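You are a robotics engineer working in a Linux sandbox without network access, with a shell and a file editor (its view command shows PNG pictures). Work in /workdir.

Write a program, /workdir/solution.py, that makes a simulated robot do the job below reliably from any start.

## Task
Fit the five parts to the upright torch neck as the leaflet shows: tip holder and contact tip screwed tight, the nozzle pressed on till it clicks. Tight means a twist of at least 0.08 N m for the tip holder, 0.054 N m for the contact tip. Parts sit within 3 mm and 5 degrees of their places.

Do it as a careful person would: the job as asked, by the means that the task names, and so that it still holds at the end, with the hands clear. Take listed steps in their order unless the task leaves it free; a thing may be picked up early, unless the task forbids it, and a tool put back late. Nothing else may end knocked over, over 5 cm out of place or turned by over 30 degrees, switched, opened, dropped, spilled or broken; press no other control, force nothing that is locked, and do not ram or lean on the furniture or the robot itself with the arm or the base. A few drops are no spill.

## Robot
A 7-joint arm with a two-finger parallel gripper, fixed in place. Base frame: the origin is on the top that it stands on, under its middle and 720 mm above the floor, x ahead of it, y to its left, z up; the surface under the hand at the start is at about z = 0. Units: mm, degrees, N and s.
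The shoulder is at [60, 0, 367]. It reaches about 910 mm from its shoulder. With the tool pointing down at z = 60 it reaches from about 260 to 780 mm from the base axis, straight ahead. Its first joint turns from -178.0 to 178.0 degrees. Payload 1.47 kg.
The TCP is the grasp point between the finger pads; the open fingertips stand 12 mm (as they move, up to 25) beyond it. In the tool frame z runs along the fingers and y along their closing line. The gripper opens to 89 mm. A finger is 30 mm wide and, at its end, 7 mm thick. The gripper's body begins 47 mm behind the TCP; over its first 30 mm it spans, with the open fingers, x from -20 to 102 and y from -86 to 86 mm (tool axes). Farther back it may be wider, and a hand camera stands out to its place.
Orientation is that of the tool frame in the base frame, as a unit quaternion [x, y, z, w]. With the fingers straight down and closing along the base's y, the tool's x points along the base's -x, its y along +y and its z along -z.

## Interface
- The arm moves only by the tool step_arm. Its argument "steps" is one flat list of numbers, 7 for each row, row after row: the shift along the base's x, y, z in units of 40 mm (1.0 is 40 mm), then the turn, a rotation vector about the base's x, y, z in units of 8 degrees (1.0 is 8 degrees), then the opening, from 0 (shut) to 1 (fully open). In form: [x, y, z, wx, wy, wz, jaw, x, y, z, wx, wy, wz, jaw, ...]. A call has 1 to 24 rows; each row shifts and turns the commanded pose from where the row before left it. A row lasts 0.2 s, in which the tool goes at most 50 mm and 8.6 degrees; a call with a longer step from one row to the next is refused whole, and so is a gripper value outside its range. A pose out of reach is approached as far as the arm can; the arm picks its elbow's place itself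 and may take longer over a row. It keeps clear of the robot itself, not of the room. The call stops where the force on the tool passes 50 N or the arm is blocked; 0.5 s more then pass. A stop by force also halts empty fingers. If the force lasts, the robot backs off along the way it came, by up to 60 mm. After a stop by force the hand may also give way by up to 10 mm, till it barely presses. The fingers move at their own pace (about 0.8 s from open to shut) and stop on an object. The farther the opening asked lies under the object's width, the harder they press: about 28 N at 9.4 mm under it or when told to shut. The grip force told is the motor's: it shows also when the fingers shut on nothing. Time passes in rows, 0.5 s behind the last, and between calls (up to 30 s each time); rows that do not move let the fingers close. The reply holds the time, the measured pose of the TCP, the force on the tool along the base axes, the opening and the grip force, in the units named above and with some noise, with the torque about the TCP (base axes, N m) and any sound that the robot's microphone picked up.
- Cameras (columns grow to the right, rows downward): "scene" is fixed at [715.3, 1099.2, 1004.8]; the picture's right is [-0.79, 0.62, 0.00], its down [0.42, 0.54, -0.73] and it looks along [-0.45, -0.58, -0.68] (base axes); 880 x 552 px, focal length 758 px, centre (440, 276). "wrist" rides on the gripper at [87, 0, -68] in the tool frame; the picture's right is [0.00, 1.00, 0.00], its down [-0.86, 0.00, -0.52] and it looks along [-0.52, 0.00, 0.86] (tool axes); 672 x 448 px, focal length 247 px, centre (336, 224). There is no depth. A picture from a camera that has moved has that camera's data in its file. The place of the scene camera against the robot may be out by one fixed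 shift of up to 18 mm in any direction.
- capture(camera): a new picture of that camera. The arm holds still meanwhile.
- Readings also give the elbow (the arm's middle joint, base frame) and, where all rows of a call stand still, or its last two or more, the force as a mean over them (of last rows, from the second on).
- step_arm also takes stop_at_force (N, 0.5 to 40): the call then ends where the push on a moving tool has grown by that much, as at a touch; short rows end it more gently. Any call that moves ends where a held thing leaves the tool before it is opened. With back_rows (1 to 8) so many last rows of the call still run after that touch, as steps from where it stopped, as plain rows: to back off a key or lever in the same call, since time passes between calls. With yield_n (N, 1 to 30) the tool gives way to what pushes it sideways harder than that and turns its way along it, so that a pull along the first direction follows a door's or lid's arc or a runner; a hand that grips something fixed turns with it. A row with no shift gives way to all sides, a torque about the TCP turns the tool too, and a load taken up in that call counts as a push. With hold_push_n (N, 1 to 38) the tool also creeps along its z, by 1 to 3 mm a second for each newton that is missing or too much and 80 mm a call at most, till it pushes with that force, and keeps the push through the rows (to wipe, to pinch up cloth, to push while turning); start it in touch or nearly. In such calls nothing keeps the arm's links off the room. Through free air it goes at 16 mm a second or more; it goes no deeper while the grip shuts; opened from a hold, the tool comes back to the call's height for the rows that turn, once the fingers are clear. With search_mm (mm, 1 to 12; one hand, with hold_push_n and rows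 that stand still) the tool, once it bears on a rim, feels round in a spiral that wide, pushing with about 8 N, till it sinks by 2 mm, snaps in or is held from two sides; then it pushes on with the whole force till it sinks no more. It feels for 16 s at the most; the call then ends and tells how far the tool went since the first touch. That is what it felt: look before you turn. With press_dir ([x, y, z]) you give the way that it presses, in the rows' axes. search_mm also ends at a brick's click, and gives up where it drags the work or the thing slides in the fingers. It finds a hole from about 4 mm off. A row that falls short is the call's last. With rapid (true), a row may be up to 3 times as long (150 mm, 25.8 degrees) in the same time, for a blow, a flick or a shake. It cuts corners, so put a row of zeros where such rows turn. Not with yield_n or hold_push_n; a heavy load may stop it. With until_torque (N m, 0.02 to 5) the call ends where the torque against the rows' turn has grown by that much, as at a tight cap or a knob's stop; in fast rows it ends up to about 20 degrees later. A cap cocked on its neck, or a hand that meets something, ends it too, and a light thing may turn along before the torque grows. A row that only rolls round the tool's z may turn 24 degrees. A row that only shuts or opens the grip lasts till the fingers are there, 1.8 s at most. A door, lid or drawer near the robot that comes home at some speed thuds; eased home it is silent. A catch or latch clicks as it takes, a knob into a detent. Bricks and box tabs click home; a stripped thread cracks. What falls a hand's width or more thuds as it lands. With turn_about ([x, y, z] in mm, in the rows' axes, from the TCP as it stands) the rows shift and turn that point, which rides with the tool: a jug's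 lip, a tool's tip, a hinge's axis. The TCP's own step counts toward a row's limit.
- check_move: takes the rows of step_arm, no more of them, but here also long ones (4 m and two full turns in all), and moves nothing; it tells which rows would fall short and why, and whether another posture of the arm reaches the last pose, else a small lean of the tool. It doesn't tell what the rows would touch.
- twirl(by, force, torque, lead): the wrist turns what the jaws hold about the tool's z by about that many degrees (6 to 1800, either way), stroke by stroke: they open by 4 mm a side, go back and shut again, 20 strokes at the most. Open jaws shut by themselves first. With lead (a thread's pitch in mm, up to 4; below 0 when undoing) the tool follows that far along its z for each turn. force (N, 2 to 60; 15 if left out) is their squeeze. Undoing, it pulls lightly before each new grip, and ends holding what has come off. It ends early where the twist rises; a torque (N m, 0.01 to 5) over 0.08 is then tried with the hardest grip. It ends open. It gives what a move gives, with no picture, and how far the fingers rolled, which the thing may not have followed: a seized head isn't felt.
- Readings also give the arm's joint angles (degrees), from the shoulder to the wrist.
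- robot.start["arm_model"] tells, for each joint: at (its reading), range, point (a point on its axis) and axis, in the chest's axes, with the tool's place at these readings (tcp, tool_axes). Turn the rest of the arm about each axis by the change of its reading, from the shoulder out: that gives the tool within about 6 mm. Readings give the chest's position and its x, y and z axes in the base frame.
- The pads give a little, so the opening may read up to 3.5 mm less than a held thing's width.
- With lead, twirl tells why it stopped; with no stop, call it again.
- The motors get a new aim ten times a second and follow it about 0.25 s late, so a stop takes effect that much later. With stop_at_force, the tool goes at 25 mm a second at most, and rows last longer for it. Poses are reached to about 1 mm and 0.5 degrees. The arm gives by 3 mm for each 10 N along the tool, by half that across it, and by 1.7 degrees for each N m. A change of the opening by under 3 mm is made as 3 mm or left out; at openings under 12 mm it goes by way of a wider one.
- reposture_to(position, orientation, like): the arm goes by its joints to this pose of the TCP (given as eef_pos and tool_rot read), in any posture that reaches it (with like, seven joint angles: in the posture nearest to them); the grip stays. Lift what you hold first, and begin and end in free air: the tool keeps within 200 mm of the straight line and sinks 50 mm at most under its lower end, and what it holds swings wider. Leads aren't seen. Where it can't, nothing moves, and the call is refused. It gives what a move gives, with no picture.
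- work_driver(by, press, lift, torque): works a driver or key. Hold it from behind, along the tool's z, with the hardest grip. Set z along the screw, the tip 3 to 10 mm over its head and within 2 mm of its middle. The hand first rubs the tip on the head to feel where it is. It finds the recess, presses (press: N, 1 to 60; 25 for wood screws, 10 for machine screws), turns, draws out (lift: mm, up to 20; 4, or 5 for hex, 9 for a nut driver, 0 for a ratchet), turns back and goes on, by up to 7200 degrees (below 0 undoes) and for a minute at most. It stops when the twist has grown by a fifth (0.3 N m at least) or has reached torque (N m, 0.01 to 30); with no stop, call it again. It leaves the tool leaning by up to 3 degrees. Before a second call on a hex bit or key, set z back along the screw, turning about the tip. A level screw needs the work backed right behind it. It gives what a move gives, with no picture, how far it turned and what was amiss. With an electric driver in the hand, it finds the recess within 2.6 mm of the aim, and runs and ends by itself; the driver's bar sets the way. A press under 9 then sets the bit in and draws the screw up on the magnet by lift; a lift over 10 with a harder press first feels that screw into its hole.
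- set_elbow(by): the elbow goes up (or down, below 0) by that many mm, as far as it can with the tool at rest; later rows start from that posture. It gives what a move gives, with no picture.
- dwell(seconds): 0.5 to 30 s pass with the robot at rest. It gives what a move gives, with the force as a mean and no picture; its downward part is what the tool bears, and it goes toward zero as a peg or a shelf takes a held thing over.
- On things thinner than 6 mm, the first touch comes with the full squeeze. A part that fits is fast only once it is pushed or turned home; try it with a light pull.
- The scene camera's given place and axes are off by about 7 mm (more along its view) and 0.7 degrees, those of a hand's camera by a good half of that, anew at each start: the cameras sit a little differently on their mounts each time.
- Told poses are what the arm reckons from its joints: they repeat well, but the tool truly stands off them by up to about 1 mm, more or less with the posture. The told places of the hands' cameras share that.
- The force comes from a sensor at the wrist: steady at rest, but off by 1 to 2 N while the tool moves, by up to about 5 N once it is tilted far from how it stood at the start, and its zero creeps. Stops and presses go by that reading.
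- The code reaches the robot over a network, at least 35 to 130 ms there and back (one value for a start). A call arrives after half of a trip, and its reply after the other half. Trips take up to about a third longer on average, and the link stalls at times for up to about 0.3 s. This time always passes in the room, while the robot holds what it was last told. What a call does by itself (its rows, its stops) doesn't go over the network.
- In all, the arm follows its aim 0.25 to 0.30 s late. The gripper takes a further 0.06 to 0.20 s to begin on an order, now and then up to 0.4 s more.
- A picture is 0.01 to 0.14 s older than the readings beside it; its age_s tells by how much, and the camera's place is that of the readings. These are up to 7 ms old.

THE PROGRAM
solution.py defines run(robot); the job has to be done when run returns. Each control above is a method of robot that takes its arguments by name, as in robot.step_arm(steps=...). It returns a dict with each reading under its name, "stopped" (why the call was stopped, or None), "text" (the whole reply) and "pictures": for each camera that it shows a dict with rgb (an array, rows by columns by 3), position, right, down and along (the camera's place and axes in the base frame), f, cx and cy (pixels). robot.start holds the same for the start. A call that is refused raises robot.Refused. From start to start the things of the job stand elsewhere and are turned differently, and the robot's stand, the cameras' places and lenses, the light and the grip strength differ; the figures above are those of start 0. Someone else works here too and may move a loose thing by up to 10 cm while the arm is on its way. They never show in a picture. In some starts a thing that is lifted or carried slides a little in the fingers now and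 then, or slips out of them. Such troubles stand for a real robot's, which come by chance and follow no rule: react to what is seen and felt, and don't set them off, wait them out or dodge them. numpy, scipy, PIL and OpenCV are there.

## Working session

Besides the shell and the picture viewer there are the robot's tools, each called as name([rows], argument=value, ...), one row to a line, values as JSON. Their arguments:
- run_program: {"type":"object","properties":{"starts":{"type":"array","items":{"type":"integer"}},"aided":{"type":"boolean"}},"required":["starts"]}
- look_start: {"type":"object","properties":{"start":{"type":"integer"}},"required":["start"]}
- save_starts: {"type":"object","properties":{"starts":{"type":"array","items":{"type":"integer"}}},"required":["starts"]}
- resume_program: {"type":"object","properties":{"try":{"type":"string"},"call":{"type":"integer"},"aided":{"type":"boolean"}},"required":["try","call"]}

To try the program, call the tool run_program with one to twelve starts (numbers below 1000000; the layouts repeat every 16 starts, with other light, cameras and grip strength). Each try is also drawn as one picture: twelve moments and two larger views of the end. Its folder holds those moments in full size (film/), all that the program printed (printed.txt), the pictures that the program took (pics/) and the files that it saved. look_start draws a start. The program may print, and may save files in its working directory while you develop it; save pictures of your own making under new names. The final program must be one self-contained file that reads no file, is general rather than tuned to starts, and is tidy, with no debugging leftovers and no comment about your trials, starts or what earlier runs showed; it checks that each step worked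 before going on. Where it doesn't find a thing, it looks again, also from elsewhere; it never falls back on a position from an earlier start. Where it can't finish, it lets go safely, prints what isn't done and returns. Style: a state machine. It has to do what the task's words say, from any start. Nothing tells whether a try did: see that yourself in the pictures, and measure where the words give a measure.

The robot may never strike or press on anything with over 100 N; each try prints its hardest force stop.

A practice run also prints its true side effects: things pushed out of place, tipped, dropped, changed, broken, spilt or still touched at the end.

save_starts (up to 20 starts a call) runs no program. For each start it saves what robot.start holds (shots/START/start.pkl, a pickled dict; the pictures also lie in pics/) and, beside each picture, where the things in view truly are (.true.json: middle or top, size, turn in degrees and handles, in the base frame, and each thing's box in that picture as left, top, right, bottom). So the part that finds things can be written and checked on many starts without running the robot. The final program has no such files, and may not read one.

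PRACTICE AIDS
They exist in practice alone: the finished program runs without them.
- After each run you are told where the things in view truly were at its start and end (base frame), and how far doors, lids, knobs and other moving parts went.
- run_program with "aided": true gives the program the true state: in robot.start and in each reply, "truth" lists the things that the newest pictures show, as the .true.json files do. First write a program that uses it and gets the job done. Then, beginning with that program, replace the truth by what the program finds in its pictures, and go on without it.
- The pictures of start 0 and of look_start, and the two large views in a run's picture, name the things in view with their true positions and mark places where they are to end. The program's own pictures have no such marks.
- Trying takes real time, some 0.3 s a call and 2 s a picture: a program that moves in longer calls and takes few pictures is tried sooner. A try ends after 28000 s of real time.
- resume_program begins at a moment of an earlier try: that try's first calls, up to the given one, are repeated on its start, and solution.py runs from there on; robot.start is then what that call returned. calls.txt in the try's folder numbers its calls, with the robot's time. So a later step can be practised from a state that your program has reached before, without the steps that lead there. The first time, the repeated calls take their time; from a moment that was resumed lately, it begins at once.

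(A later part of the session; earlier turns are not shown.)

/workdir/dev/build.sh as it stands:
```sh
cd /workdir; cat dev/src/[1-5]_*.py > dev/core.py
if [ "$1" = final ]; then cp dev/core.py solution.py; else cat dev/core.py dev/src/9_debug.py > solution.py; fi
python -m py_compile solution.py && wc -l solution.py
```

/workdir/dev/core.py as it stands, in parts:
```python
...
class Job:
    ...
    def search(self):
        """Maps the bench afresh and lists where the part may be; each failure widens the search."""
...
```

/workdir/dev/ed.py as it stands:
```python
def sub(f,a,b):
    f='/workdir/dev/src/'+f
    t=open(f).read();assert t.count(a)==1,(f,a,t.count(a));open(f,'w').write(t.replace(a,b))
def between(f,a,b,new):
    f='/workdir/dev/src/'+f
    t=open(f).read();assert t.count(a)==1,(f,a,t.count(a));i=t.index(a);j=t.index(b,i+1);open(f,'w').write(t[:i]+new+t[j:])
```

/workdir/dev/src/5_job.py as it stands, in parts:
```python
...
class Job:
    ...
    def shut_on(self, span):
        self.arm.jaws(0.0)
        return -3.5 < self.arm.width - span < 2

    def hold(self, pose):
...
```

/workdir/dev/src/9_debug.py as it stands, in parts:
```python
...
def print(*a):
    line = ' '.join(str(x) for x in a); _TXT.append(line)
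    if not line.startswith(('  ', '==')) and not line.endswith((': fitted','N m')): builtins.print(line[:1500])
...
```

```bash
cd /workdir && cat dev/src/9_debug.py; cat dev/src/4_arm.py
```

```text
# ======== development hooks ========
import pickle, time, sys, traceback
np.set_printoptions(precision=2, suppress=True, linewidth=220)
_LOG = []; _TXT = []; _OWN = []
import builtins
def print(*a):
    line = ' '.join(str(x) for x in a); _TXT.append(line)
    if not line.startswith(('  ', '==')) and not line.endswith((': fitted','N m')): builtins.print(line[:1500])
_STD = ('t','eef_pos','tool_rot','ft_force','moment','grip_width','grip_force','joint angles','elbow','chest position','chest axes',"joints allow a turn about the tool's z of",'mean force')
class _Rec:
    def __init__(s, robot):
        s._r = robot; s.Refused = robot.Refused; s.start = robot.start; s.n = 0; s.truth = {}; s.npic = 0
        s._t(robot.start); _LOG.append(('start', {}, dict(robot.start, pictures=None)))
    def _t(s, r):
        t = r.get('truth')
        if isinstance(t, dict): t = t.get('things', [])
        for x in t or []:
            if isinstance(x, dict) and 'name' in x: s.truth[x['name']] = x
    def __getattr__(s, name):
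        def f(**k):
            s.n += 1
            try: r = getattr(s._r, name)(**k)
            except s.Refused as e:
                _LOG.append((name, k, e if False else ('refused', str(e)))); print(f'   [{s.n}] REFUSED', name, e, np.round(k.get('like', 0))); raise
            s._t(r); rr = dict(r)
            if rr.get('pictures'):
                rr['pictures'] = {c: dict(p, rgb=None) for c, p in rr['pictures'].items()}
            _LOG.append((name, k, rr))
            if name == 'capture':
                s.npic += 1; print(f'   [{s.n}] picture {s.npic}')
            else:
                extra = [x[:70] for x in r['text'].split('\n') if x.split(':')[0] not in _STD and 'force on the tool changed by as much' not in x]
                opt = {a: b for a, b in k.items() if a not in ('steps', 'position', 'orientation', 'like', 'stop_at_force')}
                print(f"   [{s.n}] {name[:4]}{'G' if 'stop_at_force' in k else ''} t{r['t']} {r['eef_pos']} F{r['ft_force']} M{r['moment'][2]} w{r['grip_width']} q{np.round(r['joint angles']).astype(int).tolist()}".replace(', ', ','),
                      ('like' + str(np.round(k['like']).astype(int).tolist()).replace(' ', '')) if 'like' in k else '', opt or '', 'TOUCH' if 'as much as was asked' in (r['stopped'] or '') else '', extra or '')
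            return r
        return f
def _fmt(x):
    if isinstance(x, Pose): return f'P({x.centre} az{heading_of(x.axis):.1f} el{np.degrees(np.arcsin(np.clip(x.axis[2],-1,1))):.1f})'
    if isinstance(x, Reach): return f'Reach({x.position} z{x.rotation[:,2]} o{x.opening:.0f} q{np.round(x.joints)})'
    if isinstance(x, (tuple, list)): return '(' + ' '.join(_fmt(y) for y in x) + ')'
    if isinstance(x, (float, np.floating)): return f'{x:.2f}'
    return str(x)
def _trace(owner, name, pre=False):
    fn = owner[name] if isinstance(owner, dict) else getattr(owner, name)
    def g(*a, **k):
        if pre:
            j = a[0]; tr = j.robot.truth.get(j.to_fit[0].name) if j.to_fit else None
            print('==', name, j.to_fit[0].name if j.to_fit else '', 'held', _fmt(j.held), 'truth', tr and (tr['centre'], tr['tilt']))
        t = time.process_time(); r = fn(*a, **k)
        if not pre: print('  ', name, _fmt(r), f'{time.process_time()-t:.1f}s')
        return r
    if isinstance(owner, dict): owner[name] = g
    else: setattr(owner, name, g)
for _n in ('calibrate', 'refine', 'fit_plate', 'fit_leaflet', 'band_contrast', 'measure_slide', 'match_raised'): _trace(globals(), _n)
for _n in ('candidates', 'identify'): _trace(Room, _n)
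_trace(Planner, 'choose'); _trace(View, 'share') if False else None
for _n in [n for n in ('find_torch','measure_room','search','inspect','take','shove','roll_over','move_aside','carry_to_torch','slip_on','release','screw','press','next_part','retake','recover','give_up','finish','check_height') if hasattr(Job, n)]: _trace(Job, _n, True)
def run(robot):
    rec = _Rec(robot); job = Job(rec)
    try: job.run()
    except Exception: print('CRASH', traceback.format_exc())
    finally:
        if getattr(robot, 'replay', False) is not True: pickle.dump(_LOG, open('log.pkl', 'wb'))
    print('  END', job.room.neck, job.mount, job.offset, 'cpu', round(time.process_time()), 'left', [p.name for p in job.to_fit])

    open('debug.txt', 'w').write('\n'.join(_TXT) + '\n')
# ---------------------------------------------------------------- moving the arm

class Arm:
    """The robot's controls, with the commanded pose kept track of."""
    FREE_STEP, CARRY_STEP = 35.0, 11.0      # mm per row
    WIDTH_PLAY = 1.5                        # by how much the grip's width may change while it holds a part

    def __init__(self, robot):
        self.robot = robot
        self.opening, self.clicked = FULL_OPENING, False
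        self.take(robot.start, adopt=True)

    def take(self, reply, adopt=False):
        self.reply = reply
        self.position = np.array(reply["eef_pos"], float)
        self.rotation = Rotation.from_quat(reply["tool_rot"]).as_matrix()
        self.joints = np.array(reply["joint angles"], float)
        self.force, self.width = np.array(reply["ft_force"], float), reply["grip_width"]
        self.clicked |= any(word in str(reply.get("heard")) for word in ("snap", "click"))
        if adopt or reply["stopped"]:
            self.aim, self.aim_rotation = self.position, self.rotation

    @property
    def gripping(self):
        return self.opening == 0 and self.width > 4

    @property
    def heading(self):
        return round(heading_of(-self.aim_rotation[:, 0]))

    def follow(self, positions, rotations, rest=0, **options):
        """Commands these poses, one a row; gives the reason where the move was stopped."""
        spins = Rotation.from_matrix(rotations @ np.r_[[self.aim_rotation], rotations[:-1]].transpose(0, 2, 1))
        rows = np.zeros((len(positions) + rest, 7))
        rows[:len(positions), :3] = np.diff(np.r_[[self.aim], positions], axis=0) / 40
        rows[:len(positions), 3:6] = spins.as_rotvec(degrees=True) / 8
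        rows[:, 6] = self.opening / FULL_OPENING
        self.aim, self.aim_rotation = positions[-1], rotations[-1]
        for first in range(0, len(rows), 24):
            self.take(self.robot.step_arm(steps=rows[first:first + 24].ravel().tolist(), **options))
            if self.reply["stopped"]:
                return self.reply["stopped"]
        return None

    def rows(self, position, rotation=None, step=None, rest=1, **options):
        """Commands a straight move; gives the reason where it was stopped."""
        rotation = self.aim_rotation if rotation is None else rotation
        step = step or (self.CARRY_STEP if self.gripping else self.FREE_STEP)
        shift, spin = position - self.aim, Rotation.from_matrix(rotation @ self.aim_rotation.T).as_rotvec(degrees=True)
        count = int(np.ceil(max(np.linalg.norm(shift) / step, np.linalg.norm(spin) / 6, 1)))
        shares = np.arange(1, count + 1)[:, None] / count
        return self.follow(self.aim + shares * shift, turn(shares * spin) @ self.aim_rotation, rest, **options)

    def check(self, stopped):
        if stopped and "left the tool" in stopped:
            raise Setback("it slipped out of the fingers")
        if stopped:
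            raise Snag(f"a move was cut short ({stopped})")

    def line(self, position, rotation=None):
        self.check(self.rows(position, rotation))
        if np.linalg.norm(self.position - position) > 4:
            raise Snag("a move fell short")

    def rise(self, by):
        self.line(self.aim + by * UP)

    def lower(self, height, step=1.0):
        """Goes down to this height; tells whether something was met. Only a touch that repeats counts."""
        while self.position[2] > height:
            start = self.position[2]
            stopped = self.rows(at_height(self.aim, height), step=step, rest=0, stop_at_force=3.0)
            if not stopped:
                break
            if "as much as was asked" not in stopped:
                self.check(stopped)
            if start - self.position[2] < 1.5:
                return True
        return False

    def jaws(self, opening):
        if opening != self.opening:
            self.opening = opening
            self.rows(self.aim, rest=2)

    def swing(self, joints):
        """Goes to this posture, in shorter legs where the robot finds no way at once; tells whether it got there."""
        position, rotation = (chain[0, 7] for chain in forward(joints[None]))
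        try:
            reply = self.robot.reposture_to(position=position.tolist(), like=joints.tolist(),
                                            orientation=Rotation.from_matrix(rotation).as_quat().tolist())
        except self.robot.Refused:
            halfway = (joints + self.joints) / 2
            return abs(joints - self.joints).max() > 25 and self.swing(halfway) and self.swing(joints)
        self.aim, self.aim_rotation = position, rotation
        self.take(reply)
        self.check(reply["stopped"])
        return True

    def glide(self, route):
        """Carries a part slowly through these postures, so that it is not flung across the bench if it slips out."""
        way, width = in_between([self.joints, *route], 0.5), self.width
        positions, rotations = (chain[:, 7] for chain in forward(way))
        spins = np.degrees(Rotation.from_matrix(rotations[1:] @ rotations[:-1].transpose(0, 2, 1)).magnitude())
        shifts, bends = np.linalg.norm(np.diff(positions, axis=0), axis=1), abs(np.diff(way, axis=0)).max(1)
        clock = np.cumsum(np.max([shifts / self.CARRY_STEP, spins / 5, bends / 5], 0))
        stops = 1 + np.searchsorted(clock, np.linspace(0, clock[-1], 2 + int(clock[-1]))[1:])
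        for leg in np.array_split(stops, 1 + len(stops) // 12):
            self.check(self.follow(positions[leg], rotations[leg]))
            if abs(self.width - width) > self.WIDTH_PLAY:
                raise Setback("it has shifted in the fingers")
            astray = abs(self.joints - way[leg[-1]]).max()
            if astray > 45 or astray > 20 and not self.swing(way[leg[-1]]):
                return False
        return True

    def feel_for_hole(self, width):
        """Feels round with the held part, in a spiral this wide, till it sinks in."""
        rows = [0, 0, 0, 0, 0, 0, self.opening / FULL_OPENING] * 3
        self.take(self.robot.step_arm(steps=rows, hold_push_n=7.0, search_mm=width), adopt=True)

    def push(self, place, limit, floor):
        """Pushes down over the place in small steps, till something clicks or the force or the floor is reached."""
        clicked = self.clicked
        for _ in range(30):
            if self.clicked != clicked or self.force[2] > limit or self.position[2] < floor:
                break
            sideways = (0.1 * self.force + 0.5 * (place - self.position)) * [1, 1, 0]
            if self.rows(self.aim + sideways - (2.0 if self.force[2] < 30 else 1.1) * UP, rest=2):
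                break
        self.rows(self.position, step=6, rest=2)

    def twirl(self, **settings):
        """Runs a part down its thread; tells whether something stopped it."""
        self.take(self.robot.twirl(**settings), adopt=True)
        self.opening = self.width
        if self.width < 4:
            raise Setback("it is not between the fingers")
        return bool(self.reply["stopped"])

    def twist_after(self, angle):
        """Turns the hand clockwise and reads the wrist's twist before it can ease off."""
        self.check(self.rows(self.aim, turn(-angle * UP) @ self.aim_rotation, rest=0))
        return self.reply["moment"][2]

    def tighten(self, goal):
        """Grips the part between the fingers and turns it on in small steps; gives the twist that it has taken."""
        self.twist_after(min(100 - self.joints[6], 0))
        idle = np.mean([self.twist_after(0) for _ in range(4)])
        self.jaws(0.0)
        twists = []
        while sum(twists[-3:]) < 3 * goal and len(twists) < 15:
            twists.append(self.twist_after(3) - idle)
        return np.mean(twists[-3:])


class Reach(NamedTuple):
    """A pose of the hand that is fit to be taken, and the posture in which to arrive over it."""
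    position: np.ndarray
    rotation: np.ndarray
    opening: float
    approach: float
    joints: np.ndarray


class Planner:
    """Picks poses and paths that the arm reaches without touching anything."""

    def __init__(self, arm, room):
        self.arm, self.room = arm, room
        self.load = np.empty((0, 3))
        self.last_posture = arm.joints
        self.shunned, self.barred = [], []      # postures that gave trouble, and reaches that are not to be repeated

    def hand_gaps(self, positions, rotations, opening, off_bench=False):
        points, extra = hand_points(round(opening))
        points, extra = np.r_[points, self.load], np.r_[extra, np.zeros(len(self.load))]
        world = positions[:, None] + points @ rotations.transpose(0, 2, 1)
        over_bench = world[..., 2] if off_bench else np.where(extra > 0, world[..., 2], np.inf)
        return (np.minimum(self.room.distance(world), over_bench) - extra).min(1)

    def arm_gaps(self, joints):
        middles, radii = arm_balls(joints)
        return (np.minimum(self.room.distance(middles), middles[..., 2]) - radii).min(1)

    def postures(self, positions, rotations, approach):
        """For each pose, the best joint angles at `approach` over it, and their cost (inf where none will do)."""
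        seeds = seed_postures(positions, rotations)
        positions, rotations = np.repeat(positions, 5, 0), np.repeat(rotations, 5, 0)
        high, high_reached = inverse(positions + approach * UP, rotations, seeds)
        low, low_reached = inverse(positions, rotations, high)
        gaps = np.minimum(self.arm_gaps(low), self.arm_gaps(high))
        costs = (np.maximum(awkwardness(low), awkwardness(high)) + 0.1 * abs(high - low)[:, [2, 4]].sum(1)
                 + 0.2 * np.maximum(30 - gaps, 0) + 0.005 * abs(high - self.arm.joints).sum(1))
        if len(self.load):
            costs += 0.2 * np.maximum(abs(high[:, 4] - self.arm.joints[4]) - 100, 0)
        for joints in self.shunned:
            costs += 12 * (abs(high - joints).max(1) < 12)
        costs = np.where(low_reached & high_reached & (gaps > 8), costs, np.inf).reshape(-1, 5)
        return high.reshape(-1, 5, 7)[np.arange(len(costs)), costs.argmin(1)], costs.min(1)

    def choose(self, options, opening, approach, need, limit=np.inf, onward=()):
        """The best of the (cost, position, rotation) options that leaves the hand `need` mm of room, or None.

        The room is needed over the position too, and at the `onward` shifts from it.
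        """
        options, best, lowest = sorted(options, key=lambda option: option[0]), None, limit
        for first in range(0, len(options), 60):
            costs, positions, rotations = map(np.array, zip(*options[first:first + 60]))
            if costs[0] > lowest - 2:
                break
            gaps = np.full(len(costs), np.inf)
            for shift in (0, approach * UP, *onward):
                if gaps.max() >= need:
                    gaps = np.minimum(gaps, self.hand_gaps(positions + shift, rotations, opening))
            free = gaps >= need
            for reach in self.barred:
                free &= ((np.linalg.norm(positions - reach.position, axis=1) > 5)
                         | (abs((rotations * reach.rotation).sum(1)).min(1) < np.cos(np.radians(10))))
            if free.any():
                positions, rotations = positions[free], rotations[free]
                joints, effort = self.postures(positions, rotations, approach)
                costs = costs[free] + effort + np.maximum(need + 8 - gaps[free], 0)
                k = costs.argmin()
                if costs[k] < lowest:
                    best, lowest = Reach(positions[k], rotations[k], opening, approach, joints[k]), costs[k]
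        return best

    def lifted(self, joints):
        """The posture itself, then others like it with the hand ever higher: straight up, else off the range's rim."""
        position, rotation = (chain[0, 7] for chain in forward(joints[None]))
        outward = (position - SHOULDER) * [1, 1, 0]
        inset = unit(outward) * np.clip(np.linalg.norm(outward), 400, 600) - outward
        postures = [joints]
        for up in (40, 90, 160, 250):
            positions = position + up * UP + np.outer((0, 0.4, 1), inset)
            lifted, reached = inverse(positions, np.array([rotation] * 3), [joints] * 3)
            postures += list(lifted[reached][:1])
        return postures

    def routes(self, goal):
        """Ways to this posture as (cost, postures): by the joints, with the hand lifted at either end."""
        exits, entries = self.lifted(self.arm.joints), self.lifted(goal)
        return [(i + j, [exits[i]] * (i > 0) + [entries[j]] * (j > 0) + [goal])
                for i, j in np.ndindex(len(exits), len(entries))]

    def low_routes(self, goal):
        """Likewise for a held part: ways that keep it low, so that it does not fall far if it slips out."""
        seeds, shares = np.linspace(self.arm.joints, goal, 41), np.linspace(0, 1, 41)[:, None]
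        positions, rotations = (chain[:, 7] for chain in forward(seeds))
        straight = positions[0] + shares * (positions[-1] - positions[0])
        hump = np.minimum(2 - abs(4 * shares - 2), 1) * UP
        routes = [(8 + 3 * cost, route) for cost, route in self.routes(goal)]
        for arch in (0, 20, 45, 75, 110):
            way, reached = inverse(straight + arch * hump, rotations, seeds)
            if reached.all() and abs(np.diff(way, axis=0)).max() < 12:
                routes.append((arch / 8, list(way[1:])))
        return routes

    def tightness(self, route):
        """By how much the route lacks the room it should have (inf where it comes too near a thing)."""
        path = in_between([self.arm.joints, *route], 2.0)
        places, frames = forward(path)
        gone = np.r_[0, np.cumsum(np.linalg.norm(np.diff(places[:, 7], axis=0), axis=1))]
        lack = 0.0
        for gaps in (self.arm_gaps(path), self.hand_gaps(places[:, 7], frames[:, 7], self.arm.width, off_bench=True)):
            wanted = np.minimum(gaps[0] + 0.15 * gone, gaps[-1] + 0.15 * (gone[-1] - gone)) - 4
            if (gaps < np.minimum(wanted, min(12, gaps[0] - 4, gaps[-1] - 4))).any():
                return np.inf
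            lack += max((np.minimum(wanted, 35) - gaps).max(), 0)
        return lack

    def travel(self, reach):
        """Brings the hand over the reach; where the robot refuses a way, a higher one is tried."""
        arm, loaded = self.arm, len(self.load) > 0
        self.last_posture, tried = reach.joints, -1
        for _ in range(4):
            best, lowest = None, np.inf
            routes = self.low_routes(reach.joints) if loaded else self.routes(reach.joints)
            for cost, route in sorted(routes, key=lambda way: way[0]):
                if tried < cost < lowest:
                    total = cost + self.tightness(route)
                    if total < lowest:
                        best, lowest = (cost, route), total
            if best is None:
                break
            if arm.glide(best[1]) if loaded else all(map(arm.swing, best[1])):
                return arm.line(reach.position + reach.approach * UP, reach.rotation)
            tried = best[0] + 1
        raise Snag("there is no free way for the arm")


# ---------------------------------------------------------------- ways to take and set down a part

ROLL_OVER_TILTS = (-18, 72)
LEANS = (0, -15, 15, -30, 30)
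FINGER_LIFTS = np.array([1, 4, PLATE_TOP + 1.6, BOLT_TOP + 1])      # heights to try for the fingertips


def lowest_finger_point(rotation, opening):
    """The lowest corner of the fingertips from the TCP, whether they are open this far or shut."""
    corners = np.array(list(itertools.product((-15, 15), (-opening / 2 - 7.5, opening / 2 + 7.5), [25.1]))) @ rotation.T
    return corners[:, 2].min()


def in_hand(pose, position, rotation):
    """The pose in tool axes once the shutting fingers have centred the part."""
    axis = pose.axis @ rotation
    kept = [0, 1, 0] if abs(axis[1]) > 0.7 else [1, 0, 1]
    return Pose((pose.centre - position) @ rotation * [1, 0, 1], unit(axis * kept))


def in_room(held, position, rotation):
    return Pose(position + rotation @ held.centre, rotation @ held.axis)


def top_grasps(part, pose):
    position = pose.centre + (part.hold - part.length / 2) * UP
    toward = heading_of(SHOULDER - position)
    return [(abs(offset) / 40, position, tool(round(toward) + offset)) for offset in range(-165, 166, 15)]


def roll_over_grasps(part, pose):
    """Grasps from which a quarter turn of the hand sets the part on its lower end, or lays a standing one down."""
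    tilt = ROLL_OVER_TILTS[0]
    if not pose.lying:
        headings, heels = range(0, 360, 15), [part.radius]
    else:
        headings = [heading_of(-pose.axis) + flip for flip in ((0, 180) if part.two_way else (0,))]
        heels = [part.length / 2 - extra for extra in ((12, 6, 18) if part is NOZZLE else (0,))]
    height = 1.0 if pose.lying else max(1.5, part.length - 50)
    options = []
    for heading, (rank, heel) in itertools.product(headings, enumerate(heels)):
        rotation = tool(heading, tilt)
        setback = 2 * PAD_HALF_WIDTH * np.cos(np.radians(tilt)) + 1.2
        corner = at_height(pose.centre + (heel - setback) * level(heading), height)
        options.append((rank, corner - rotation @ [PAD_HALF_WIDTH, 0, fingertip(2 * part.radius)], rotation))
    return options


def any_grasps(part, pose, opening, floor):
    """All the grasps over this floor that hold the part well enough to move it, upright and central ones first."""
    if pose.lying:
        headings, rolls = heading_of(pose.axis) + np.array([0, 180]), (0, -12, 12)
    else:
        headings, rolls = range(0, 360, 15), (0,)
    spine = pose.centre + (np.linspace(*part.grip, 15)[:, None] - part.length / 2) * pose.axis
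    span = (part.grip[1] - part.grip[0]) / 15
    lifts = floor + (FINGER_LIFTS if pose.lying else np.array([2, PLATE_TOP + 2.6]) + max(0, part.length - 55))
    options = []
    for heading, tilt, roll in itertools.product(headings, LEANS + (45, 60), rolls):
        rotation = tool(heading, tilt, roll)
        upward = np.cross(level(heading), rotation[:, 1])
        for along, lift in itertools.product(range(-24, 25, 6), lifts):
            position = spine[7] + along * level(heading)
            position = position + upward * (lift - lowest_finger_point(rotation, opening) - position[2]) / upward[2]
            x, _, z = ((spine - position) @ rotation).T
            depth = np.clip(np.min([PAD_HALF_WIDTH - abs(x), 24.5 - z, z + 12], 0), 0, 4)
            if depth.sum() * span >= 18:
                hold = min(depth.sum() * span, 70)
                options.append((abs(tilt) / 8 + abs(roll) + abs(along) / 12 + (70 - hold) / 5, position, rotation))
    return options


def end_grasps(part, pose, floor):
    """Grasps by the two ends, for a part that lies up against something."""
    ends = pose.centre + np.outer((-0.5, 0.5), part.length * pose.axis)
    corners = np.array([[x, 0, fingertip(part.length)] for x in (-PAD_HALF_WIDTH, PAD_HALF_WIDTH)])
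    options = []
    for flip, skew, tilt in itertools.product((-90, 90), (0, -6, 6, -12, 12), LEANS + (-7, 7, -45, 45)):
        heading = heading_of(pose.axis) + flip + skew
        rotation = tool(heading, tilt)
        for aside, lift in itertools.product(np.arange(-15, 16, 1.5), FINGER_LIFTS[:3]):
            position = at_height(pose.centre + aside * level(heading), floor + lift - (corners @ rotation[2]).min())
            position -= (position[2] - pose.centre[2]) * np.tan(np.radians(tilt)) * level(heading)
            x, _, z = ((ends - position) @ rotation).T
            depth = min(PAD_HALF_WIDTH - abs(x).max(), fingertip(part.length) - z.max())
            if depth > 0.7:
                cost = abs(tilt) / 8 + abs(skew) / 3 + abs(aside) / 4 + lift / 2 + 2 * max(3.5 - depth, 0)
                options.append((cost, position, rotation))
    return options


def pushes(part, pose, way, floor):
    """Places for the shut fingers just behind the part, from which they can push it this way."""
    body, sideways = np.concatenate(part.solids(pose, 12)), np.cross(UP, way)
    fingers = box_points((-PAD_HALF_WIDTH, PAD_HALF_WIDTH, -7.5, 7.5, fingertip(0) - 20, fingertip(0)), 2.5)
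    top, rear = body[:, 2].max(), ((body - pose.centre) @ way).min()
    options, leans = [], LEANS + (-45, 45)
    for quarter, tilt, roll, lift in itertools.product(range(4), leans, leans, (1.5, PLATE_TOP + 2, BOLT_TOP + 2)):
        rotation = tool(heading_of(way) + 90 * quarter, tilt, roll)
        points = fingers @ rotation.T
        height = floor + lift - points[:, 2].min()
        face = points[height + points[:, 2] < top - 3] @ sideways
        overhang = max(-rotation[:, 2] @ way, 0)
        if len(face) and overhang < 0.55:
            start = pose.centre + (rear - 3 - (points[height + points[:, 2] < top + 1] @ way).max()) * way
            cost = (abs(tilt) + abs(roll)) / 8 + lift / 4 + max(12 - np.ptp(face), 0) / 2 + 8 * overhang
            options += [(cost + 8 * abs(share - 0.5),
                         at_height(start - (face.min() + share * np.ptp(face)) * sideways, height), rotation)
                        for share in ((0.5, 0.2, 0.8) if np.ptp(face) > 12 else (0.5,))]
    return options
```

```bash
cd /workdir && sed -n 880,1235p runs/044_start35/debug.txt | grep -v "picture\|repo t\|refine" | cut -c1-200 | grep -n "identify\|choose\|==\|nozzle:\|w7[0-9]\|TOUCH" | cut -c1-210 | head -120
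```

```text
3:== roll_over gas nozzle held P([ 5.83  0.   13.35] az-0.0 el-18.1) truth None
4:   choose Reach([623.06 251.64  34.6 ] z[ 0.76 -0.57 -0.31] o44 q[ 44.  57.  -0.  94. -89.  70. 150.]) 0.9s
7:gas nozzle: it slipped out of the fingers
8:== recover gas nozzle held P([ 5.83  0.   13.35] az-0.0 el-18.1) truth None
11:== search gas nozzle held None truth None
13:   choose Reach([435.47 219.49 250.  ] z[ 0. -0. -1.] o60 q[  30.   -1.   -0.  131.   -0.   49. -130.]) 0.0s
15:   choose Reach([499.21 250.09 250.  ] z[-0. -0. -1.] o60 q[ 30.  12.  -0. 116.  -0.  53. -41.]) 0.0s
17:   choose Reach([529.82 186.35 250.  ] z[-0.  0. -1.] o60 q[ 22.  12.  -0. 116.   0.  53.  41.]) 0.0s
19:   choose Reach([466.07 155.74 250.  ] z[ 0.  0. -1.] o60 q[ 21.  -1.   0. 131.   0.  49. 130.]) 0.0s
22:== inspect gas nozzle held None truth None
23:   choose Reach([683.64 146.42  80.  ] z[ 0. -0. -1.] o60 q[ 13.  52.  -0.  82.  -0.  46. -87.]) 0.1s
25:   identify (0.98 P([681.45 147.03  14.  ] az64.9 el0.0) 4.19) 0.2s
26:   choose Reach([681.45 147.03  80.  ] z[-0. -0. -1.] o60 q[13. 52. -0. 82. -0. 46. -7.]) 0.1s
29:   identify (0.92 P([681.32 147.06  14.  ] az66.4 el0.0) 5.36) 0.7s
30:== take gas nozzle held None truth None
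31:   choose None 0.0s
32:   choose None 0.0s
33:   choose None 0.1s
34:   choose None 0.7s
35:   choose None 0.2s
36:   choose Reach([677.66 149.67  27.62] z[ 0. -0. -1.] o84 q[  14.   51.   -0.   83.   -0.   45. -131.]) 1.2s
42:   [569] step t1047.1 [678.1,149.3,24.8] F[0.0,-0.3,0.0] M0.02 w75.2 q[12,58,2,81,-3,41,-130]    
43:gas nozzle: the fingers shut to 75.2 mm, which is not its width
44:== recover gas nozzle held None truth None
45:   [570] step t1048.4 [678.4,149.3,24.8] F[-1.3,-0.8,3.2] M0.03 w75.2 q[12,58,2,81,-3,41,-130]    
48:== search gas nozzle held None truth None
50:   choose Reach([435.47 219.49 250.  ] z[ 0. -0. -1.] o60 q[  30.   -1.   -0.  131.   -0.   49. -130.]) 0.0s
52:   choose Reach([499.21 250.09 250.  ] z[-0. -0. -1.] o60 q[ 30.  12.  -0. 116.  -0.  53. -41.]) 0.0s
54:   choose Reach([529.82 186.35 250.  ] z[-0.  0. -1.] o60 q[ 22.  12.  -0. 116.   0.  53.  41.]) 0.0s
56:   choose Reach([466.07 155.74 250.  ] z[ 0.  0. -1.] o60 q[ 21.  -1.   0. 131.   0.  49. 130.]) 0.0s
59:== inspect gas nozzle held None truth None
60:   choose Reach([682.64 145.42  80.  ] z[ 0. -0. -1.] o60 q[ 13.  52.   0.  82.  -0.  46. -87.]) 0.1s
62:   identify (0.99 P([681.03 147.18  14.  ] az-115.8 el0.0) 1.48) 0.2s
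63:   choose Reach([681.03 147.18  80.  ] z[-0. -0. -1.] o60 q[13. 51.  0. 83. -0. 46. -7.]) 0.1s
66:   identify (0.92 P([681.39 147.64  14.  ] az67.1 el0.0) 4.55) 0.7s
67:== take gas nozzle held None truth None
68:   choose None 0.0s
69:   choose None 0.0s
70:   choose None 0.1s
71:   choose None 0.7s
72:   choose None 0.2s
73:   choose Reach([675.83 151.52  22.28] z[ 0.21 -0.15 -0.97] o84 q[  18.   47.   -2.   95.  -20.   30. -112.]) 1.2s
79:   [600] step t1100.2 [675.6,152.0,20.5] F[0.5,1.0,2.4] M0.05 w75.2 q[19,54,-4,92,-20,26,-110]    
80:gas nozzle: the fingers shut to 75.2 mm, which is not its width
81:== recover gas nozzle held None truth None
82:   [601] step t1101.4 [675.6,151.8,20.5] F[-1.9,-0.2,5.1] M-0.03 w75.2 q[19,54,-4,92,-20,26,-110]    
85:== search gas nozzle held None truth None
87:   choose Reach([435.47 219.49 250.  ] z[ 0. -0. -1.] o60 q[  30.   -1.   -0.  131.   -0.   49. -130.]) 0.0s
89:   choose Reach([499.21 250.09 250.  ] z[-0. -0. -1.] o60 q[ 30.  12.  -0. 116.  -0.  53. -41.]) 0.0s
91:   choose Reach([529.82 186.35 250.  ] z[-0.  0. -1.] o60 q[ 22.  12.  -0. 116.   0.  53.  41.]) 0.0s
93:   choose Reach([466.07 155.74 250.  ] z[ 0.  0. -1.] o60 q[ 21.  -1.   0. 131.   0.  49. 130.]) 0.0s
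96:== inspect gas nozzle held None truth None
97:   choose Reach([682.64 146.92  80.  ] z[-0. -0. -1.] o60 q[ 13.  52.   0.  82.  -0.  46. -67.]) 0.1s
99:   identify (1.00 P([682.28 146.94  14.  ] az64.7 el0.0) 1.10) 0.2s
100:   choose Reach([682.28 146.94  80.  ] z[ 0. -0. -1.] o60 q[  13.   52.    0.   82.   -0.   46. -147.]) 0.1s
102:   identify (0.97 P([681.81 147.46  14.  ] az64.5 el0.0) 3.07) 0.4s
103:== take gas nozzle held None truth None
104:== shove gas nozzle held None truth None
105:   choose None 0.5s
106:   choose None 0.5s
107:   choose None 0.5s
108:   choose None 0.5s
109:   choose None 0.4s
110:   choose None 0.5s
111:   choose None 0.5s
112:   choose None 0.5s
113:   choose None 0.5s
114:   choose None 0.5s
115:   choose None 0.5s
116:   choose None 0.5s
117:   choose None 0.4s
118:   choose None 0.5s
119:   choose None 0.4s
120:   choose None 0.5s
121:   choose None 0.5s
122:   choose None 0.5s
123:   choose None 0.4s
124:   choose None 0.5s
125:   choose None 0.5s
126:   choose None 0.5s
127:   choose None 0.5s
128:   choose None 0.5s
129:   choose None 0.5s
130:   choose None 0.5s
131:   choose None 0.5s
132:   choose None 0.5s
133:   choose None 0.5s
134:   choose None 0.5s
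135:   choose Reach([643.39 116.31  25.86] z[ 0. -0. -1.] o0 q[  11.   44.   -0.   96.    0.   39. -128.]) 0.1s
139:   [628] stepG t1159.6 [642.6,116.5,31.2] F[0.2,-0.4,-0.1] M0.02 w0.0 q[11,50,0,95,0,35,-128]   TOUCH 
144:== inspect gas nozzle held None truth None
146:   choose Reach([696.1  164.19  80.  ] z[ 0. -0. -1.] o60 q[  14.   55.   -0.   75.   -0.   49. -106.]) 0.1s
148:   identify (1.00 P([694.67 160.65  14.  ] az71.8 el0.0) 4.71) 0.2s
149:   choose Reach([694.67 160.65  80.  ] z[-0. -0. -1.] o60 q[ 14.  55.  -0.  76.  -0.  49. -26.]) 0.1s
151:   identify (0.97 P([694.86 160.22  14.  ] az71.5 el0.0) 5.70) 0.4s
152:== take gas nozzle held None truth None
153:   choose None 0.0s
154:   choose None 0.0s
155:   choose None 0.1s
156:   choose Reach([690.4  162.85  20.71] z[ 0.1  -0.06 -0.99] o88 q[  11.   52.    6.   84.  -15.   39. -124.]) 1.6s
162:   [647] step t1193.2 [693.1,162.6,19.0] F[-0.2,0.5,2.5] M0.03 w75.2 q[12,59,4,81,-14,36,-124]    
163:gas nozzle: the fingers shut to 75.2 mm, which is not its width
164:== recover gas nozzle held None truth None
165:   [648] step t1194.4 [693.1,162.5,19.0] F[0.1,0.2,2.2] M0.03 w75.2 q[12,59,4,81,-14,36,-124]    
168:== search gas nozzle held None truth None
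170:   choose Reach([435.47 219.49 250.  ] z[ 0. -0. -1.] o60 q[  30.   -1.   -0.  131.   -0.   49. -130.]) 0.0s
172:   choose Reach([499.21 250.09 250.  ] z[-0. -0. -1.] o60 q[ 30.  12.  -0. 116.  -0.  53. -41.]) 0.0s
174:   choose Reach([529.82 186.35 250.  ] z[-0.  0. -1.] o60 q[ 22.  12.  -0. 116.   0.  53.  41.]) 0.0s
176:   choose Reach([466.07 155.74 250.  ] z[ 0.  0. -1.] o60 q[ 21.  -1.   0. 131.   0.  49. 130.]) 0.0s
179:== inspect gas nozzle held None truth None
180:   choose Reach([697.14 159.92  80.  ] z[-0. -0. -1.] o60 q[ 14.  55.  -0.  75.  -0.  49. -66.]) 0.1s
182:   identify (1.00 P([695.71 160.87  14.  ] az70.9 el0.0) 4.05) 0.2s
183:   choose Reach([695.71 160.87  80.  ] z[ 0. -0. -1.] o60 q[  14.   55.    0.   76.   -0.   49. -146.]) 0.1s
185:   identify (0.97 P([695.81 161.4   14.  ] az71.2 el0.0) 3.99) 0.4s
186:== take gas nozzle held None truth None
187:   choose None 0.0s
188:   choose None 0.0s
189:   choose None 0.1s
190:   choose None 0.7s
191:   choose None 0.1s
```

```bash
cd /workdir/dev && cat mkresume.py; sed -n 880,893p ../runs/044_start35/debug.txt | cut -c1-200; python - <<'E'
from ed import *
sub('5_job.py', "        return -3.5 < self.arm.width - span < 2\n", "        return -3.5 < self.arm.width - span < max(2, 0.06 * span)\n")
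E
grep -n "0.06 \* span" src/5_job.py
```

```text
"""Appends a development-only preamble so that a resumed try goes on with part K."""
import sys
from lg import *
r=Run(sys.argv[1]);k=int(sys.argv[2]);extra=sys.argv[3] if len(sys.argv)>3 else ''
open('/workdir/solution.py','a').write(f'''
def _resumed(self):
    self.room.neck=np.array({r.neck.tolist()});self.mount=np.array({r.mount.tolist()});self.offset=np.array({r.offset.tolist()})
    self.room.furnish(np.array({r.plate.tolist()}),np.array({r.leaflet.tolist()}));self.calibrated=True
    self.to_fit=list(PARTS[{k}:]);self.room.torch_top=max([120]+[p.home+p.length for p in PARTS[:{k}]])
    print('   fit_plate',self.room.plate);print('   fit_leaflet',self.room.leaflet)
    {extra}
    return self.search
Job.find_torch=_resumed
''')
   [535] step t984.3 [641.3,157.6,28.5] F[0.2,-0.5,2.4] M0.04 w28.0 q[17,48,-3,105,-35,14,-113]    
   [536] step t986.2 [640.7,157.9,72.2] F[0.1,-0.1,-1.2] M0.03 w28.0 q[15,41,0,108,-34,18,-115]    
== roll_over gas nozzle held P([ 5.83  0.   13.35] az-0.0 el-18.1) truth None
   choose Reach([623.06 251.64  34.6 ] z[ 0.76 -0.57 -0.31] o44 q[ 44.  57.  -0.  94. -89.  70. 150.]) 0.9s
   [537] step t990.3 [636.8,178.8,74.0] F[0.2,0.1,-0.9] M0.01 w28.0 q[34,45,-13,102,-26,30,-69]    
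   [538] step t993.2 [633.7,198.8,75.8] F[0.0,0.0,-0.3] M0.01 w28.0 q[53,52,-30,97,-21,35,-22]    
   [539] repo t994.2 [632.3,197.6,74.3] F[0.3,-0.9,-0.2] M0.03 w0.0 q[53,52,-30,98,-21,35,-22] like[28,48,0,95,-52,46,-5]   ['stopped: the held thing left the tool; the commanded pose is now the m']
gas nozzle: it slipped out of the fingers
== recover gas nozzle held P([ 5.83  0.   13.35] az-0.0 el-18.1) truth None
   [540] step t995.4 [632.3,198.7,74.6] F[0.1,0.6,0.6] M-0.02 w0.0 q[53,52,-30,98,-21,35,-22]    
   [541] step t996.5 [632.5,198.6,90.4] F[0.0,0.1,0.6] M0.02 w0.0 q[54,50,-30,98,-21,36,-23]    
== search gas nozzle held None truth None
   [542] step t998.3 [632.4,198.8,90.9] F[-0.2,0.0,0.6] M0.04 w59.5 q[54,50,-30,98,-21,36,-23]    
   choose Reach([435.47 219.49 250.  ] z[ 0. -0. -1.] o60 q[  30.   -1.   -0.  131.   -0.   49. -130.]) 0.0s
268:        return -3.5 < self.arm.width - span < max(2, 0.06 * span)
```

```bash
cd /workdir && sh dev/build.sh && cd dev && python mkresume.py 044_start35 4 && tail -12 ../solution.py | cut -c1-160; sed -n 538,545p ../runs/044_start35/calls.txt | cut -c1-120
```

```text
1878 solution.py
    print('  END', job.room.neck, job.mount, job.offset, 'cpu', round(time.process_time()), 'left', [p.name for p in job.to_fit])

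    open('debug.txt', 'w').write('\n'.join(_TXT) + '\n')

def _resumed(self):
    self.room.neck=np.array([482.64, 202.92, 0.0]);self.mount=np.array([-5.8, 1.65, -8.05, -0.06, -0.51, 0.02]);self.offset=np.array([-0.93, -1.09, -0.0])
    self.room.furnish(np.array([482.64, 203.17, 45.0]),np.array([678.49, -36.59, 490.75]));self.calibrated=True
    self.to_fit=list(PARTS[4:]);self.room.torch_top=max([120]+[p.home+p.length for p in PARTS[:4]])
    print('   fit_plate',self.room.plate);print('   fit_leaflet',self.room.leaflet)
    
    return self.search
Job.find_torch=_resumed
538 993.2 s step_arm
539 994.2 s reposture_to
540 995.4 s step_arm
541 996.5 s step_arm
542 998.3 s step_arm
543 999.7 s reposture_to
544 1002.5 s reposture_to
545 1003.6 s step_arm
```

resume_program(try="044_start35", call=541, aided=false)

```text
start 35: the program ran to its end; ended at 1241 s after 135 calls; force stops 0; side effects: none; picture: runs/045_start35/film.png
truly, at the start (base frame, mm): insulating ring middle [649.0, 401.0, 6.0], turned -54.0 degrees; gas diffuser middle [382.0, 276.0, 10.0], turned 26.0 degrees; tip holder middle [438.0, 20.0, 8.0], turned 71.0 degrees; contact tip middle [368.0, 136.0, 6.0], turned -20.0 degrees; gas nozzle middle [639.0, 159.0, 14.0], turned 162.0 degrees
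truly, at the end (base frame, mm): insulating ring middle [483.0, 203.0, 91.0], turned -62.0 degrees; contact tip middle [483.0, 203.0, 149.0], turned -7.0 degrees; gas nozzle middle [483.0, 203.0, 133.0], turned -49.0 degrees; leaflet middle [680.0, -43.0, 133.0], turned -139.0 degrees
All five parts are fitted.
```

```bash
cd /workdir && grep "==\|nozzle:\|w7[0-9]" runs/045_start35/debug.txt | cut -c1-170; for r in runs/044_start3*; do echo $r $(grep -h "tightened" $r/debug.txt | sed 's/.*with//' | tr '\n' ' ') $(grep -h "END" $r/debug.txt | sed 's/.*cpu/cpu/'); done; grep -h -B3 -A3 "passed\|50 N" runs/044_start34/debug.txt runs/044_start37/debug.txt | cut -c1-250
```

```text
== search gas nozzle held None truth None
== inspect gas nozzle held None truth None
== take gas nozzle held None truth None
   [28] step t1047.2 [678.2,150.4,17.2] F[-0.8,-0.7,2.3] M0.02 w75.2 q[13,59,1,80,-1,41,-130]    
   [29] step t1049.0 [677.7,150.4,66.3] F[0.2,-0.3,-1.3] M0.03 w75.2 q[12,53,2,83,-2,44,-130]    
== move_aside gas nozzle held P([-7.1 -0.   3.2] az90.0 el0.0) truth None
   [30] step t1051.8 [603.4,165.4,61.4] F[0.3,-0.2,-1.2] M0.03 w75.2 q[22,42,-5,104,6,34,-102]    
   [31] step t1052.8 [603.8,165.4,61.4] F[0.2,-0.1,-1.3] M0.03 w75.2 q[22,42,-5,104,6,34,-102]    
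   [32] stepG t1056.5 [603.6,165.7,24.3] F[0.0,-0.3,-1.3] M0.03 w75.2 q[21,48,-4,102,6,31,-102]    
   [33] stepG t1060.0 [603.9,165.5,17.2] F[0.3,-0.4,0.2] M0.03 w75.2 q[21,49,-4,102,6,30,-102]   TOUCH 
   [34] stepG t1061.3 [603.9,165.5,17.2] F[0.2,-0.5,0.2] M0.02 w75.2 q[21,49,-4,102,6,30,-102]   TOUCH 
== inspect gas nozzle held None truth None
== take gas nozzle held None truth None
== roll_over gas nozzle held P([ 4.33 -0.   13.63] az0.0 el-18.0) truth None
== inspect gas nozzle held None truth None
== take gas nozzle held None truth None
== carry_to_torch gas nozzle held P([ 0.08 -0.    6.1 ] az-180.0 el-89.9) truth None
== slip_on gas nozzle held P([ 0.08 -0.    6.1 ] az-180.0 el-89.9) truth None
== press gas nozzle held P([ 0.08 -0.    6.33] az180.0 el-89.9) truth None
== check_height gas nozzle held None truth None
== next_part gas nozzle held None truth None
gas nozzle: fitted
== finish  held None truth None
runs/044_start32 0.162 N m 0.086 N m cpu 41 left []
runs/044_start33 0.192 N m 0.090 N m cpu 40 left []
runs/044_start34 0.139 N m 0.097 N m cpu 29 left []
runs/044_start35 0.131 N m 0.107 N m cpu 97 left []
runs/044_start36 0.193 N m 0.093 N m cpu 34 left []
runs/044_start37 0.157 N m 0.090 N m cpu 33 left []
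runs/044_start38 0.127 N m 0.087 N m cpu 34 left []
runs/044_start39 0.160 N m 0.093 N m cpu 36 left []
   [387] step t765.0 [434.9,251.4,127.2] F[-5.6,-3.7,22.3] M0.0 w28.0 q[29,17,4,133,-2,30,1]    
   [388] step t766.2 [434.8,251.6,126.8] F[-6.8,-4.5,25.6] M-0.01 w28.0 q[29,17,4,133,-2,30,1]    
   [389] step t767.4 [434.7,251.6,126.3] F[-6.4,-4.7,27.9] M0.0 w28.0 q[29,17,4,133,-2,30,1]    
   [390] step t768.5 [434.6,251.3,122.5] F[0.3,0.2,0.9] M-0.01 w28.0 q[29,18,4,133,-2,29,1]    ['heard: snap', 'stops so far: 1, the hardest at 50 N', 'stopped in row 3: the force on the tool passed its limit at 50 N (the ']
   [391] step t769.7 [434.6,251.4,122.5] F[0.9,0.4,0.5] M0.06 w28.0 q[29,18,4,133,-2,29,1]    ['stops so far: 1, the hardest at 50 N']
   [392] step t771.1 [434.7,251.3,122.6] F[1.3,0.2,0.7] M0.0 w38.4 q[29,18,4,133,-2,29,1]    ['stops so far: 1, the hardest at 50 N']
   [393] step t774.9 [434.6,251.5,124.1] F[0.9,0.1,0.4] M-0.01 w38.4 q[13,19,20,132,-13,31,-80]    ['stops so far: 1, the hardest at 50 N']
   [394] stepG t776.2 [434.9,252.1,122.5] F[0.7,-0.2,0.8] M0.0 w38.4 q[13,19,20,132,-13,30,-80]   TOUCH ['stops so far: 1, the hardest at 50 N']
   [395] stepG t777.3 [435.1,251.6,122.6] F[1.2,0.2,0.3] M-0.01 w38.4 q[13,19,20,132,-13,30,-80]   TOUCH ['stops so far: 1, the hardest at 50 N']
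   [396] step t778.7 [435.2,251.7,122.5] F[1.4,0.6,0.5] M0.0 w28.0 q[13,19,20,132,-13,30,-80]    ['stops so far: 1, the hardest at 50 N']
   [397] step t780.0 [435.2,251.7,122.5] F[1.5,-0.3,4.2] M0.0 w28.0 q[13,19,20,132,-13,30,-80]    ['stops so far: 1, the hardest at 50 N']
   [398] step t781.2 [435.2,251.7,122.5] F[-0.6,-1.5,9.1] M0.0 w28.0 q[13,19,20,132,-13,30,-80]    ['stops so far: 1, the hardest at 50 N']
   [399] step t782.4 [435.2,251.7,122.5] F[1.2,0.3,0.6] M0.02 w28.0 q[13,19,20,132,-13,30,-80]    ['stops so far: 1, the hardest at 50 N']
   [400] step t784.0 [435.1,251.7,122.5] F[0.9,0.4,0.6] M0.0 w44.4 q[13,19,20,132,-13,30,-80]    ['stops so far: 1, the hardest at 50 N']
   [401] step t785.5 [434.3,251.7,215.9] F[1.0,0.2,0.2] M-0.01 w44.4 q[10,6,24,130,-4,44,-87]    ['stops so far: 1, the hardest at 50 N']
   [402] step t786.5 [434.3,251.6,215.5] F[1.2,0.4,0.1] M-0.01 w44.4 q[10,6,24,130,-4,44,-87]    ['stops so far: 1, the hardest at 50 N']
== check_height gas nozzle held None truth None
   [403] step t788.3 [434.3,251.6,215.5] F[1.0,0.6,0.1] M-0.01 w0.0 q[10,6,24,130,-4,44,-87]    ['stops so far: 1, the hardest at 50 N']
   [404] stepG t793.7 [434.4,251.2,196.2] F[1.2,0.5,0.2] M0.0 w0.0 q[10,8,24,131,-6,41,-86]    ['stops so far: 1, the hardest at 50 N']
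   [405] stepG t795.6 [434.4,251.5,193.2] F[1.5,0.6,1.1] M0.0 w0.0 q[10,9,24,131,-6,41,-86]   TOUCH ['stops so far: 1, the hardest at 50 N']
   [406] stepG t796.7 [434.4,251.5,193.2] F[1.2,0.4,0.9] M0.0 w0.0 q[10,9,24,131,-6,41,-86]   TOUCH ['stops so far: 1, the hardest at 50 N']
   [407] step t797.7 [434.2,251.2,208.7] F[1.2,0.3,0.6] M0.0 w0.0 q[10,7,24,131,-4,43,-87]    ['stops so far: 1, the hardest at 50 N']
== next_part gas nozzle held None truth None
gas nozzle: fitted
== finish  held None truth None
   [408] step t799.1 [434.5,251.5,299.9] F[1.3,0.3,-0.1] M-0.01 w0.0 q[9,-2,24,124,1,58,-91]    ['stops so far: 1, the hardest at 50 N']
All five parts are fitted.
  END [434.95 251.58   0.  ] [ 2.77 -4.99  2.98 -0.06 -0.51  0.22] [-1.8  -0.57 -0.  ] cpu 29 left []
--
   [432] step t854.2 [415.2,-270.8,127.3] F[-5.0,2.3,17.9] M-0.02 w28.1 q[-29,16,-8,134,5,29,-4]    
   [433] step t855.4 [415.4,-270.9,126.9] F[-6.9,2.1,22.1] M0.01 w28.1 q[-28,17,-9,134,5,29,-4]    
   [434] step t856.7 [415.3,-270.9,126.7] F[-6.0,2.2,23.5] M-0.01 w28.1 q[-28,17,-9,134,5,29,-4]    
   [435] step t857.8 [415.3,-270.7,122.3] F[-0.7,-0.3,0.2] M-0.04 w28.1 q[-28,17,-8,134,5,28,-4]    ['heard: snap', 'stops so far: 1, the hardest at 50 N', 'stopped in row 3: the force on the tool passed its limit at 50 N (the ']
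   [436] step t859.0 [415.3,-270.7,122.3] F[-0.9,-0.6,-0.1] M0.02 w28.1 q[-28,17,-8,134,5,28,-4]    ['stops so far: 1, the hardest at 50 N']
   [437] step t860.5 [415.3,-270.7,122.3] F[-0.9,0.0,-0.1] M-0.02 w38.4 q[-28,17,-8,134,5,28,-4]    ['stops so far: 1, the hardest at 50 N']
   [438] step t864.3 [415.1,-270.9,123.5] F[-0.9,0.2,0.0] M-0.03 w38.4 q[-44,17,6,134,-4,29,-88]    ['stops so far: 1, the hardest at 50 N']
   [439] stepG t865.8 [415.4,-271.0,122.3] F[-0.8,-0.2,-0.6] M-0.02 w38.4 q[-44,17,6,134,-4,29,-88]   TOUCH ['stops so far: 1, the hardest at 50 N']
   [440] step t867.4 [415.0,-270.7,122.4] F[-3.1,1.1,0.5] M-0.02 w28.1 q[-44,17,6,134,-4,29,-88]    ['stops so far: 1, the hardest at 50 N']
   [441] step t868.6 [415.0,-270.7,122.4] F[-3.5,1.7,4.5] M-0.03 w28.1 q[-44,17,6,134,-4,29,-88]    ['stops so far: 1, the hardest at 50 N']
   [442] step t869.9 [415.0,-270.7,122.4] F[-5.8,1.3,8.6] M0.01 w28.1 q[-44,17,6,134,-4,29,-88]    ['stops so far: 1, the hardest at 50 N']
   [443] step t871.1 [415.0,-270.7,122.4] F[-0.8,-0.3,-0.5] M-0.06 w28.1 q[-44,17,6,134,-4,29,-88]    ['stops so far: 1, the hardest at 50 N']
   [444] step t872.7 [415.0,-270.8,122.4] F[-0.9,-0.4,-0.4] M-0.03 w44.4 q[-44,17,6,134,-4,29,-88]    ['stops so far: 1, the hardest at 50 N']
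   [445] step t874.2 [415.2,-270.5,215.9] F[-0.6,-0.1,0.2] M-0.03 w44.4 q[-44,5,7,132,-1,44,-90]    ['stops so far: 1, the hardest at 50 N']
   [446] step t875.2 [415.2,-270.6,215.6] F[-0.6,-0.3,-0.1] M-0.03 w44.4 q[-44,5,7,131,-1,44,-90]    ['stops so far: 1, the hardest at 50 N']
== check_height gas nozzle held None truth None
   [447] step t877.1 [415.2,-270.6,215.6] F[-0.6,-0.1,0.2] M-0.03 w0.0 q[-44,5,7,131,-1,44,-90]    ['stops so far: 1, the hardest at 50 N']
   [448] stepG t882.6 [415.2,-270.2,196.2] F[-0.9,-0.3,0.1] M-0.02 w0.0 q[-44,7,7,132,-1,40,-90]    ['stops so far: 1, the hardest at 50 N']
   [449] stepG t884.6 [415.5,-270.5,193.3] F[-0.6,-0.7,0.4] M-0.02 w0.0 q[-44,7,7,132,-1,40,-90]   TOUCH ['stops so far: 1, the hardest at 50 N']
   [450] stepG t885.8 [415.5,-270.5,193.3] F[-0.5,-0.6,0.4] M-0.02 w0.0 q[-44,7,7,132,-1,40,-90]   TOUCH ['stops so far: 1, the hardest at 50 N']
   [451] step t886.9 [415.3,-270.1,208.5] F[-0.8,-0.3,0.0] M-0.03 w0.0 q[-44,5,7,132,-1,42,-90]    ['stops so far: 1, the hardest at 50 N']
== next_part gas nozzle held None truth None
gas nozzle: fitted
== finish  held None truth None
   [452] step t888.3 [415.3,-270.2,300.4] F[-1.1,-0.3,-0.2] M-0.03 w0.0 q[-44,-3,6,125,1,58,-91]    ['stops so far: 1, the hardest at 50 N']
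All five parts are fitted.
  END [ 415.52 -270.39    0.  ] [ 0.42 -0.54  5.99 -0.14  0.14  0.25] [1.03 1.06 0.  ] cpu 33 left []
```

```bash
cd /workdir && python - <<'E'
import glob,re
rows=[]
for f in sorted(glob.glob('runs/*/debug.txt')):
    L=open(f).read().split('\n')
    for i,l in enumerate(L):
        if 'heard: snap' in l or 'heard: click' in l:
            m=re.search(r'F\[([^\]]*)\]',L[i-1]); m2=re.search(r'F\[([^\]]*)\]',l)
            if m and m2:
                h=re.search(r'hardest at (\d+)',l)
                rows.append((float(m.group(1).split(',')[2]),float(m2.group(1).split(',')[2]),h.group(1) if h else '-',f.split('/')[1]))
for r in sorted(rows): print(*r)
E
```

```text
-0.1 0.5 52 031_start4
0.9 0.5 52 031_start4
0.9 1.1 52 031_start4
14.9 10.7 - 020_start1
15.0 12.0 - 037_start20
15.2 11.7 - 022_start9
15.8 11.5 - 044_start39
15.9 11.8 - 037_start17
16.6 12.7 - 042_start24
16.8 12.0 - 031_start7
17.7 13.6 - 035_start4
18.0 14.0 - 040_start26
19.9 15.3 - 022_start13
20.0 15.2 - 044_start38
20.0 15.3 - 022_start11
20.1 15.5 - 040_start29
20.2 15.2 - 044_start32
20.7 14.7 - 037_start22
20.7 16.7 - 038_start21
21.0 15.7 - 031_start3
21.7 17.1 - 037_start21
22.1 15.8 - 044_start35
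22.3 1.6 50 022_start0
22.3 16.6 - 022_start14
22.3 17.7 - 044_start33
22.4 16.2 - 035_start3
22.8 18.5 - 022_start15
23.0 18.7 - 037_start19
23.4 18.8 - 045_start35
23.5 0.2 50 044_start37
24.1 20.1 - 043_start31
25.1 21.0 - 040_start28
25.5 19.9 - 022_start10
25.5 20.8 - 037_start18
25.9 20.8 - 037_start16
26.1 21.3 - 044_start36
27.0 22.1 - 035_start2
27.0 23.1 - 037_start23
27.2 0.4 50 041_start31
27.2 20.3 - 040_start27
27.3 2.1 50 031_start5
27.5 23.0 - 040_start30
27.9 0.9 50 044_start34
27.9 22.7 - 035_start12
28.0 2.8 50 020_start6
28.2 23.8 - 038_start23
28.3 25.2 - 031_start2
28.8 23.8 - 040_start25
30.7 25.6 - 031_start8
31.1 1.4 50 022_start12
41.8 41.9 52 031_start4
```

```bash
cd /workdir && sh dev/build.sh && tail -3 solution.py
```

```text
1878 solution.py
    print('  END', job.room.neck, job.mount, job.offset, 'cpu', round(time.process_time()), 'left', [p.name for p in job.to_fit])

    open('debug.txt', 'w').write('\n'.join(_TXT) + '\n')
```

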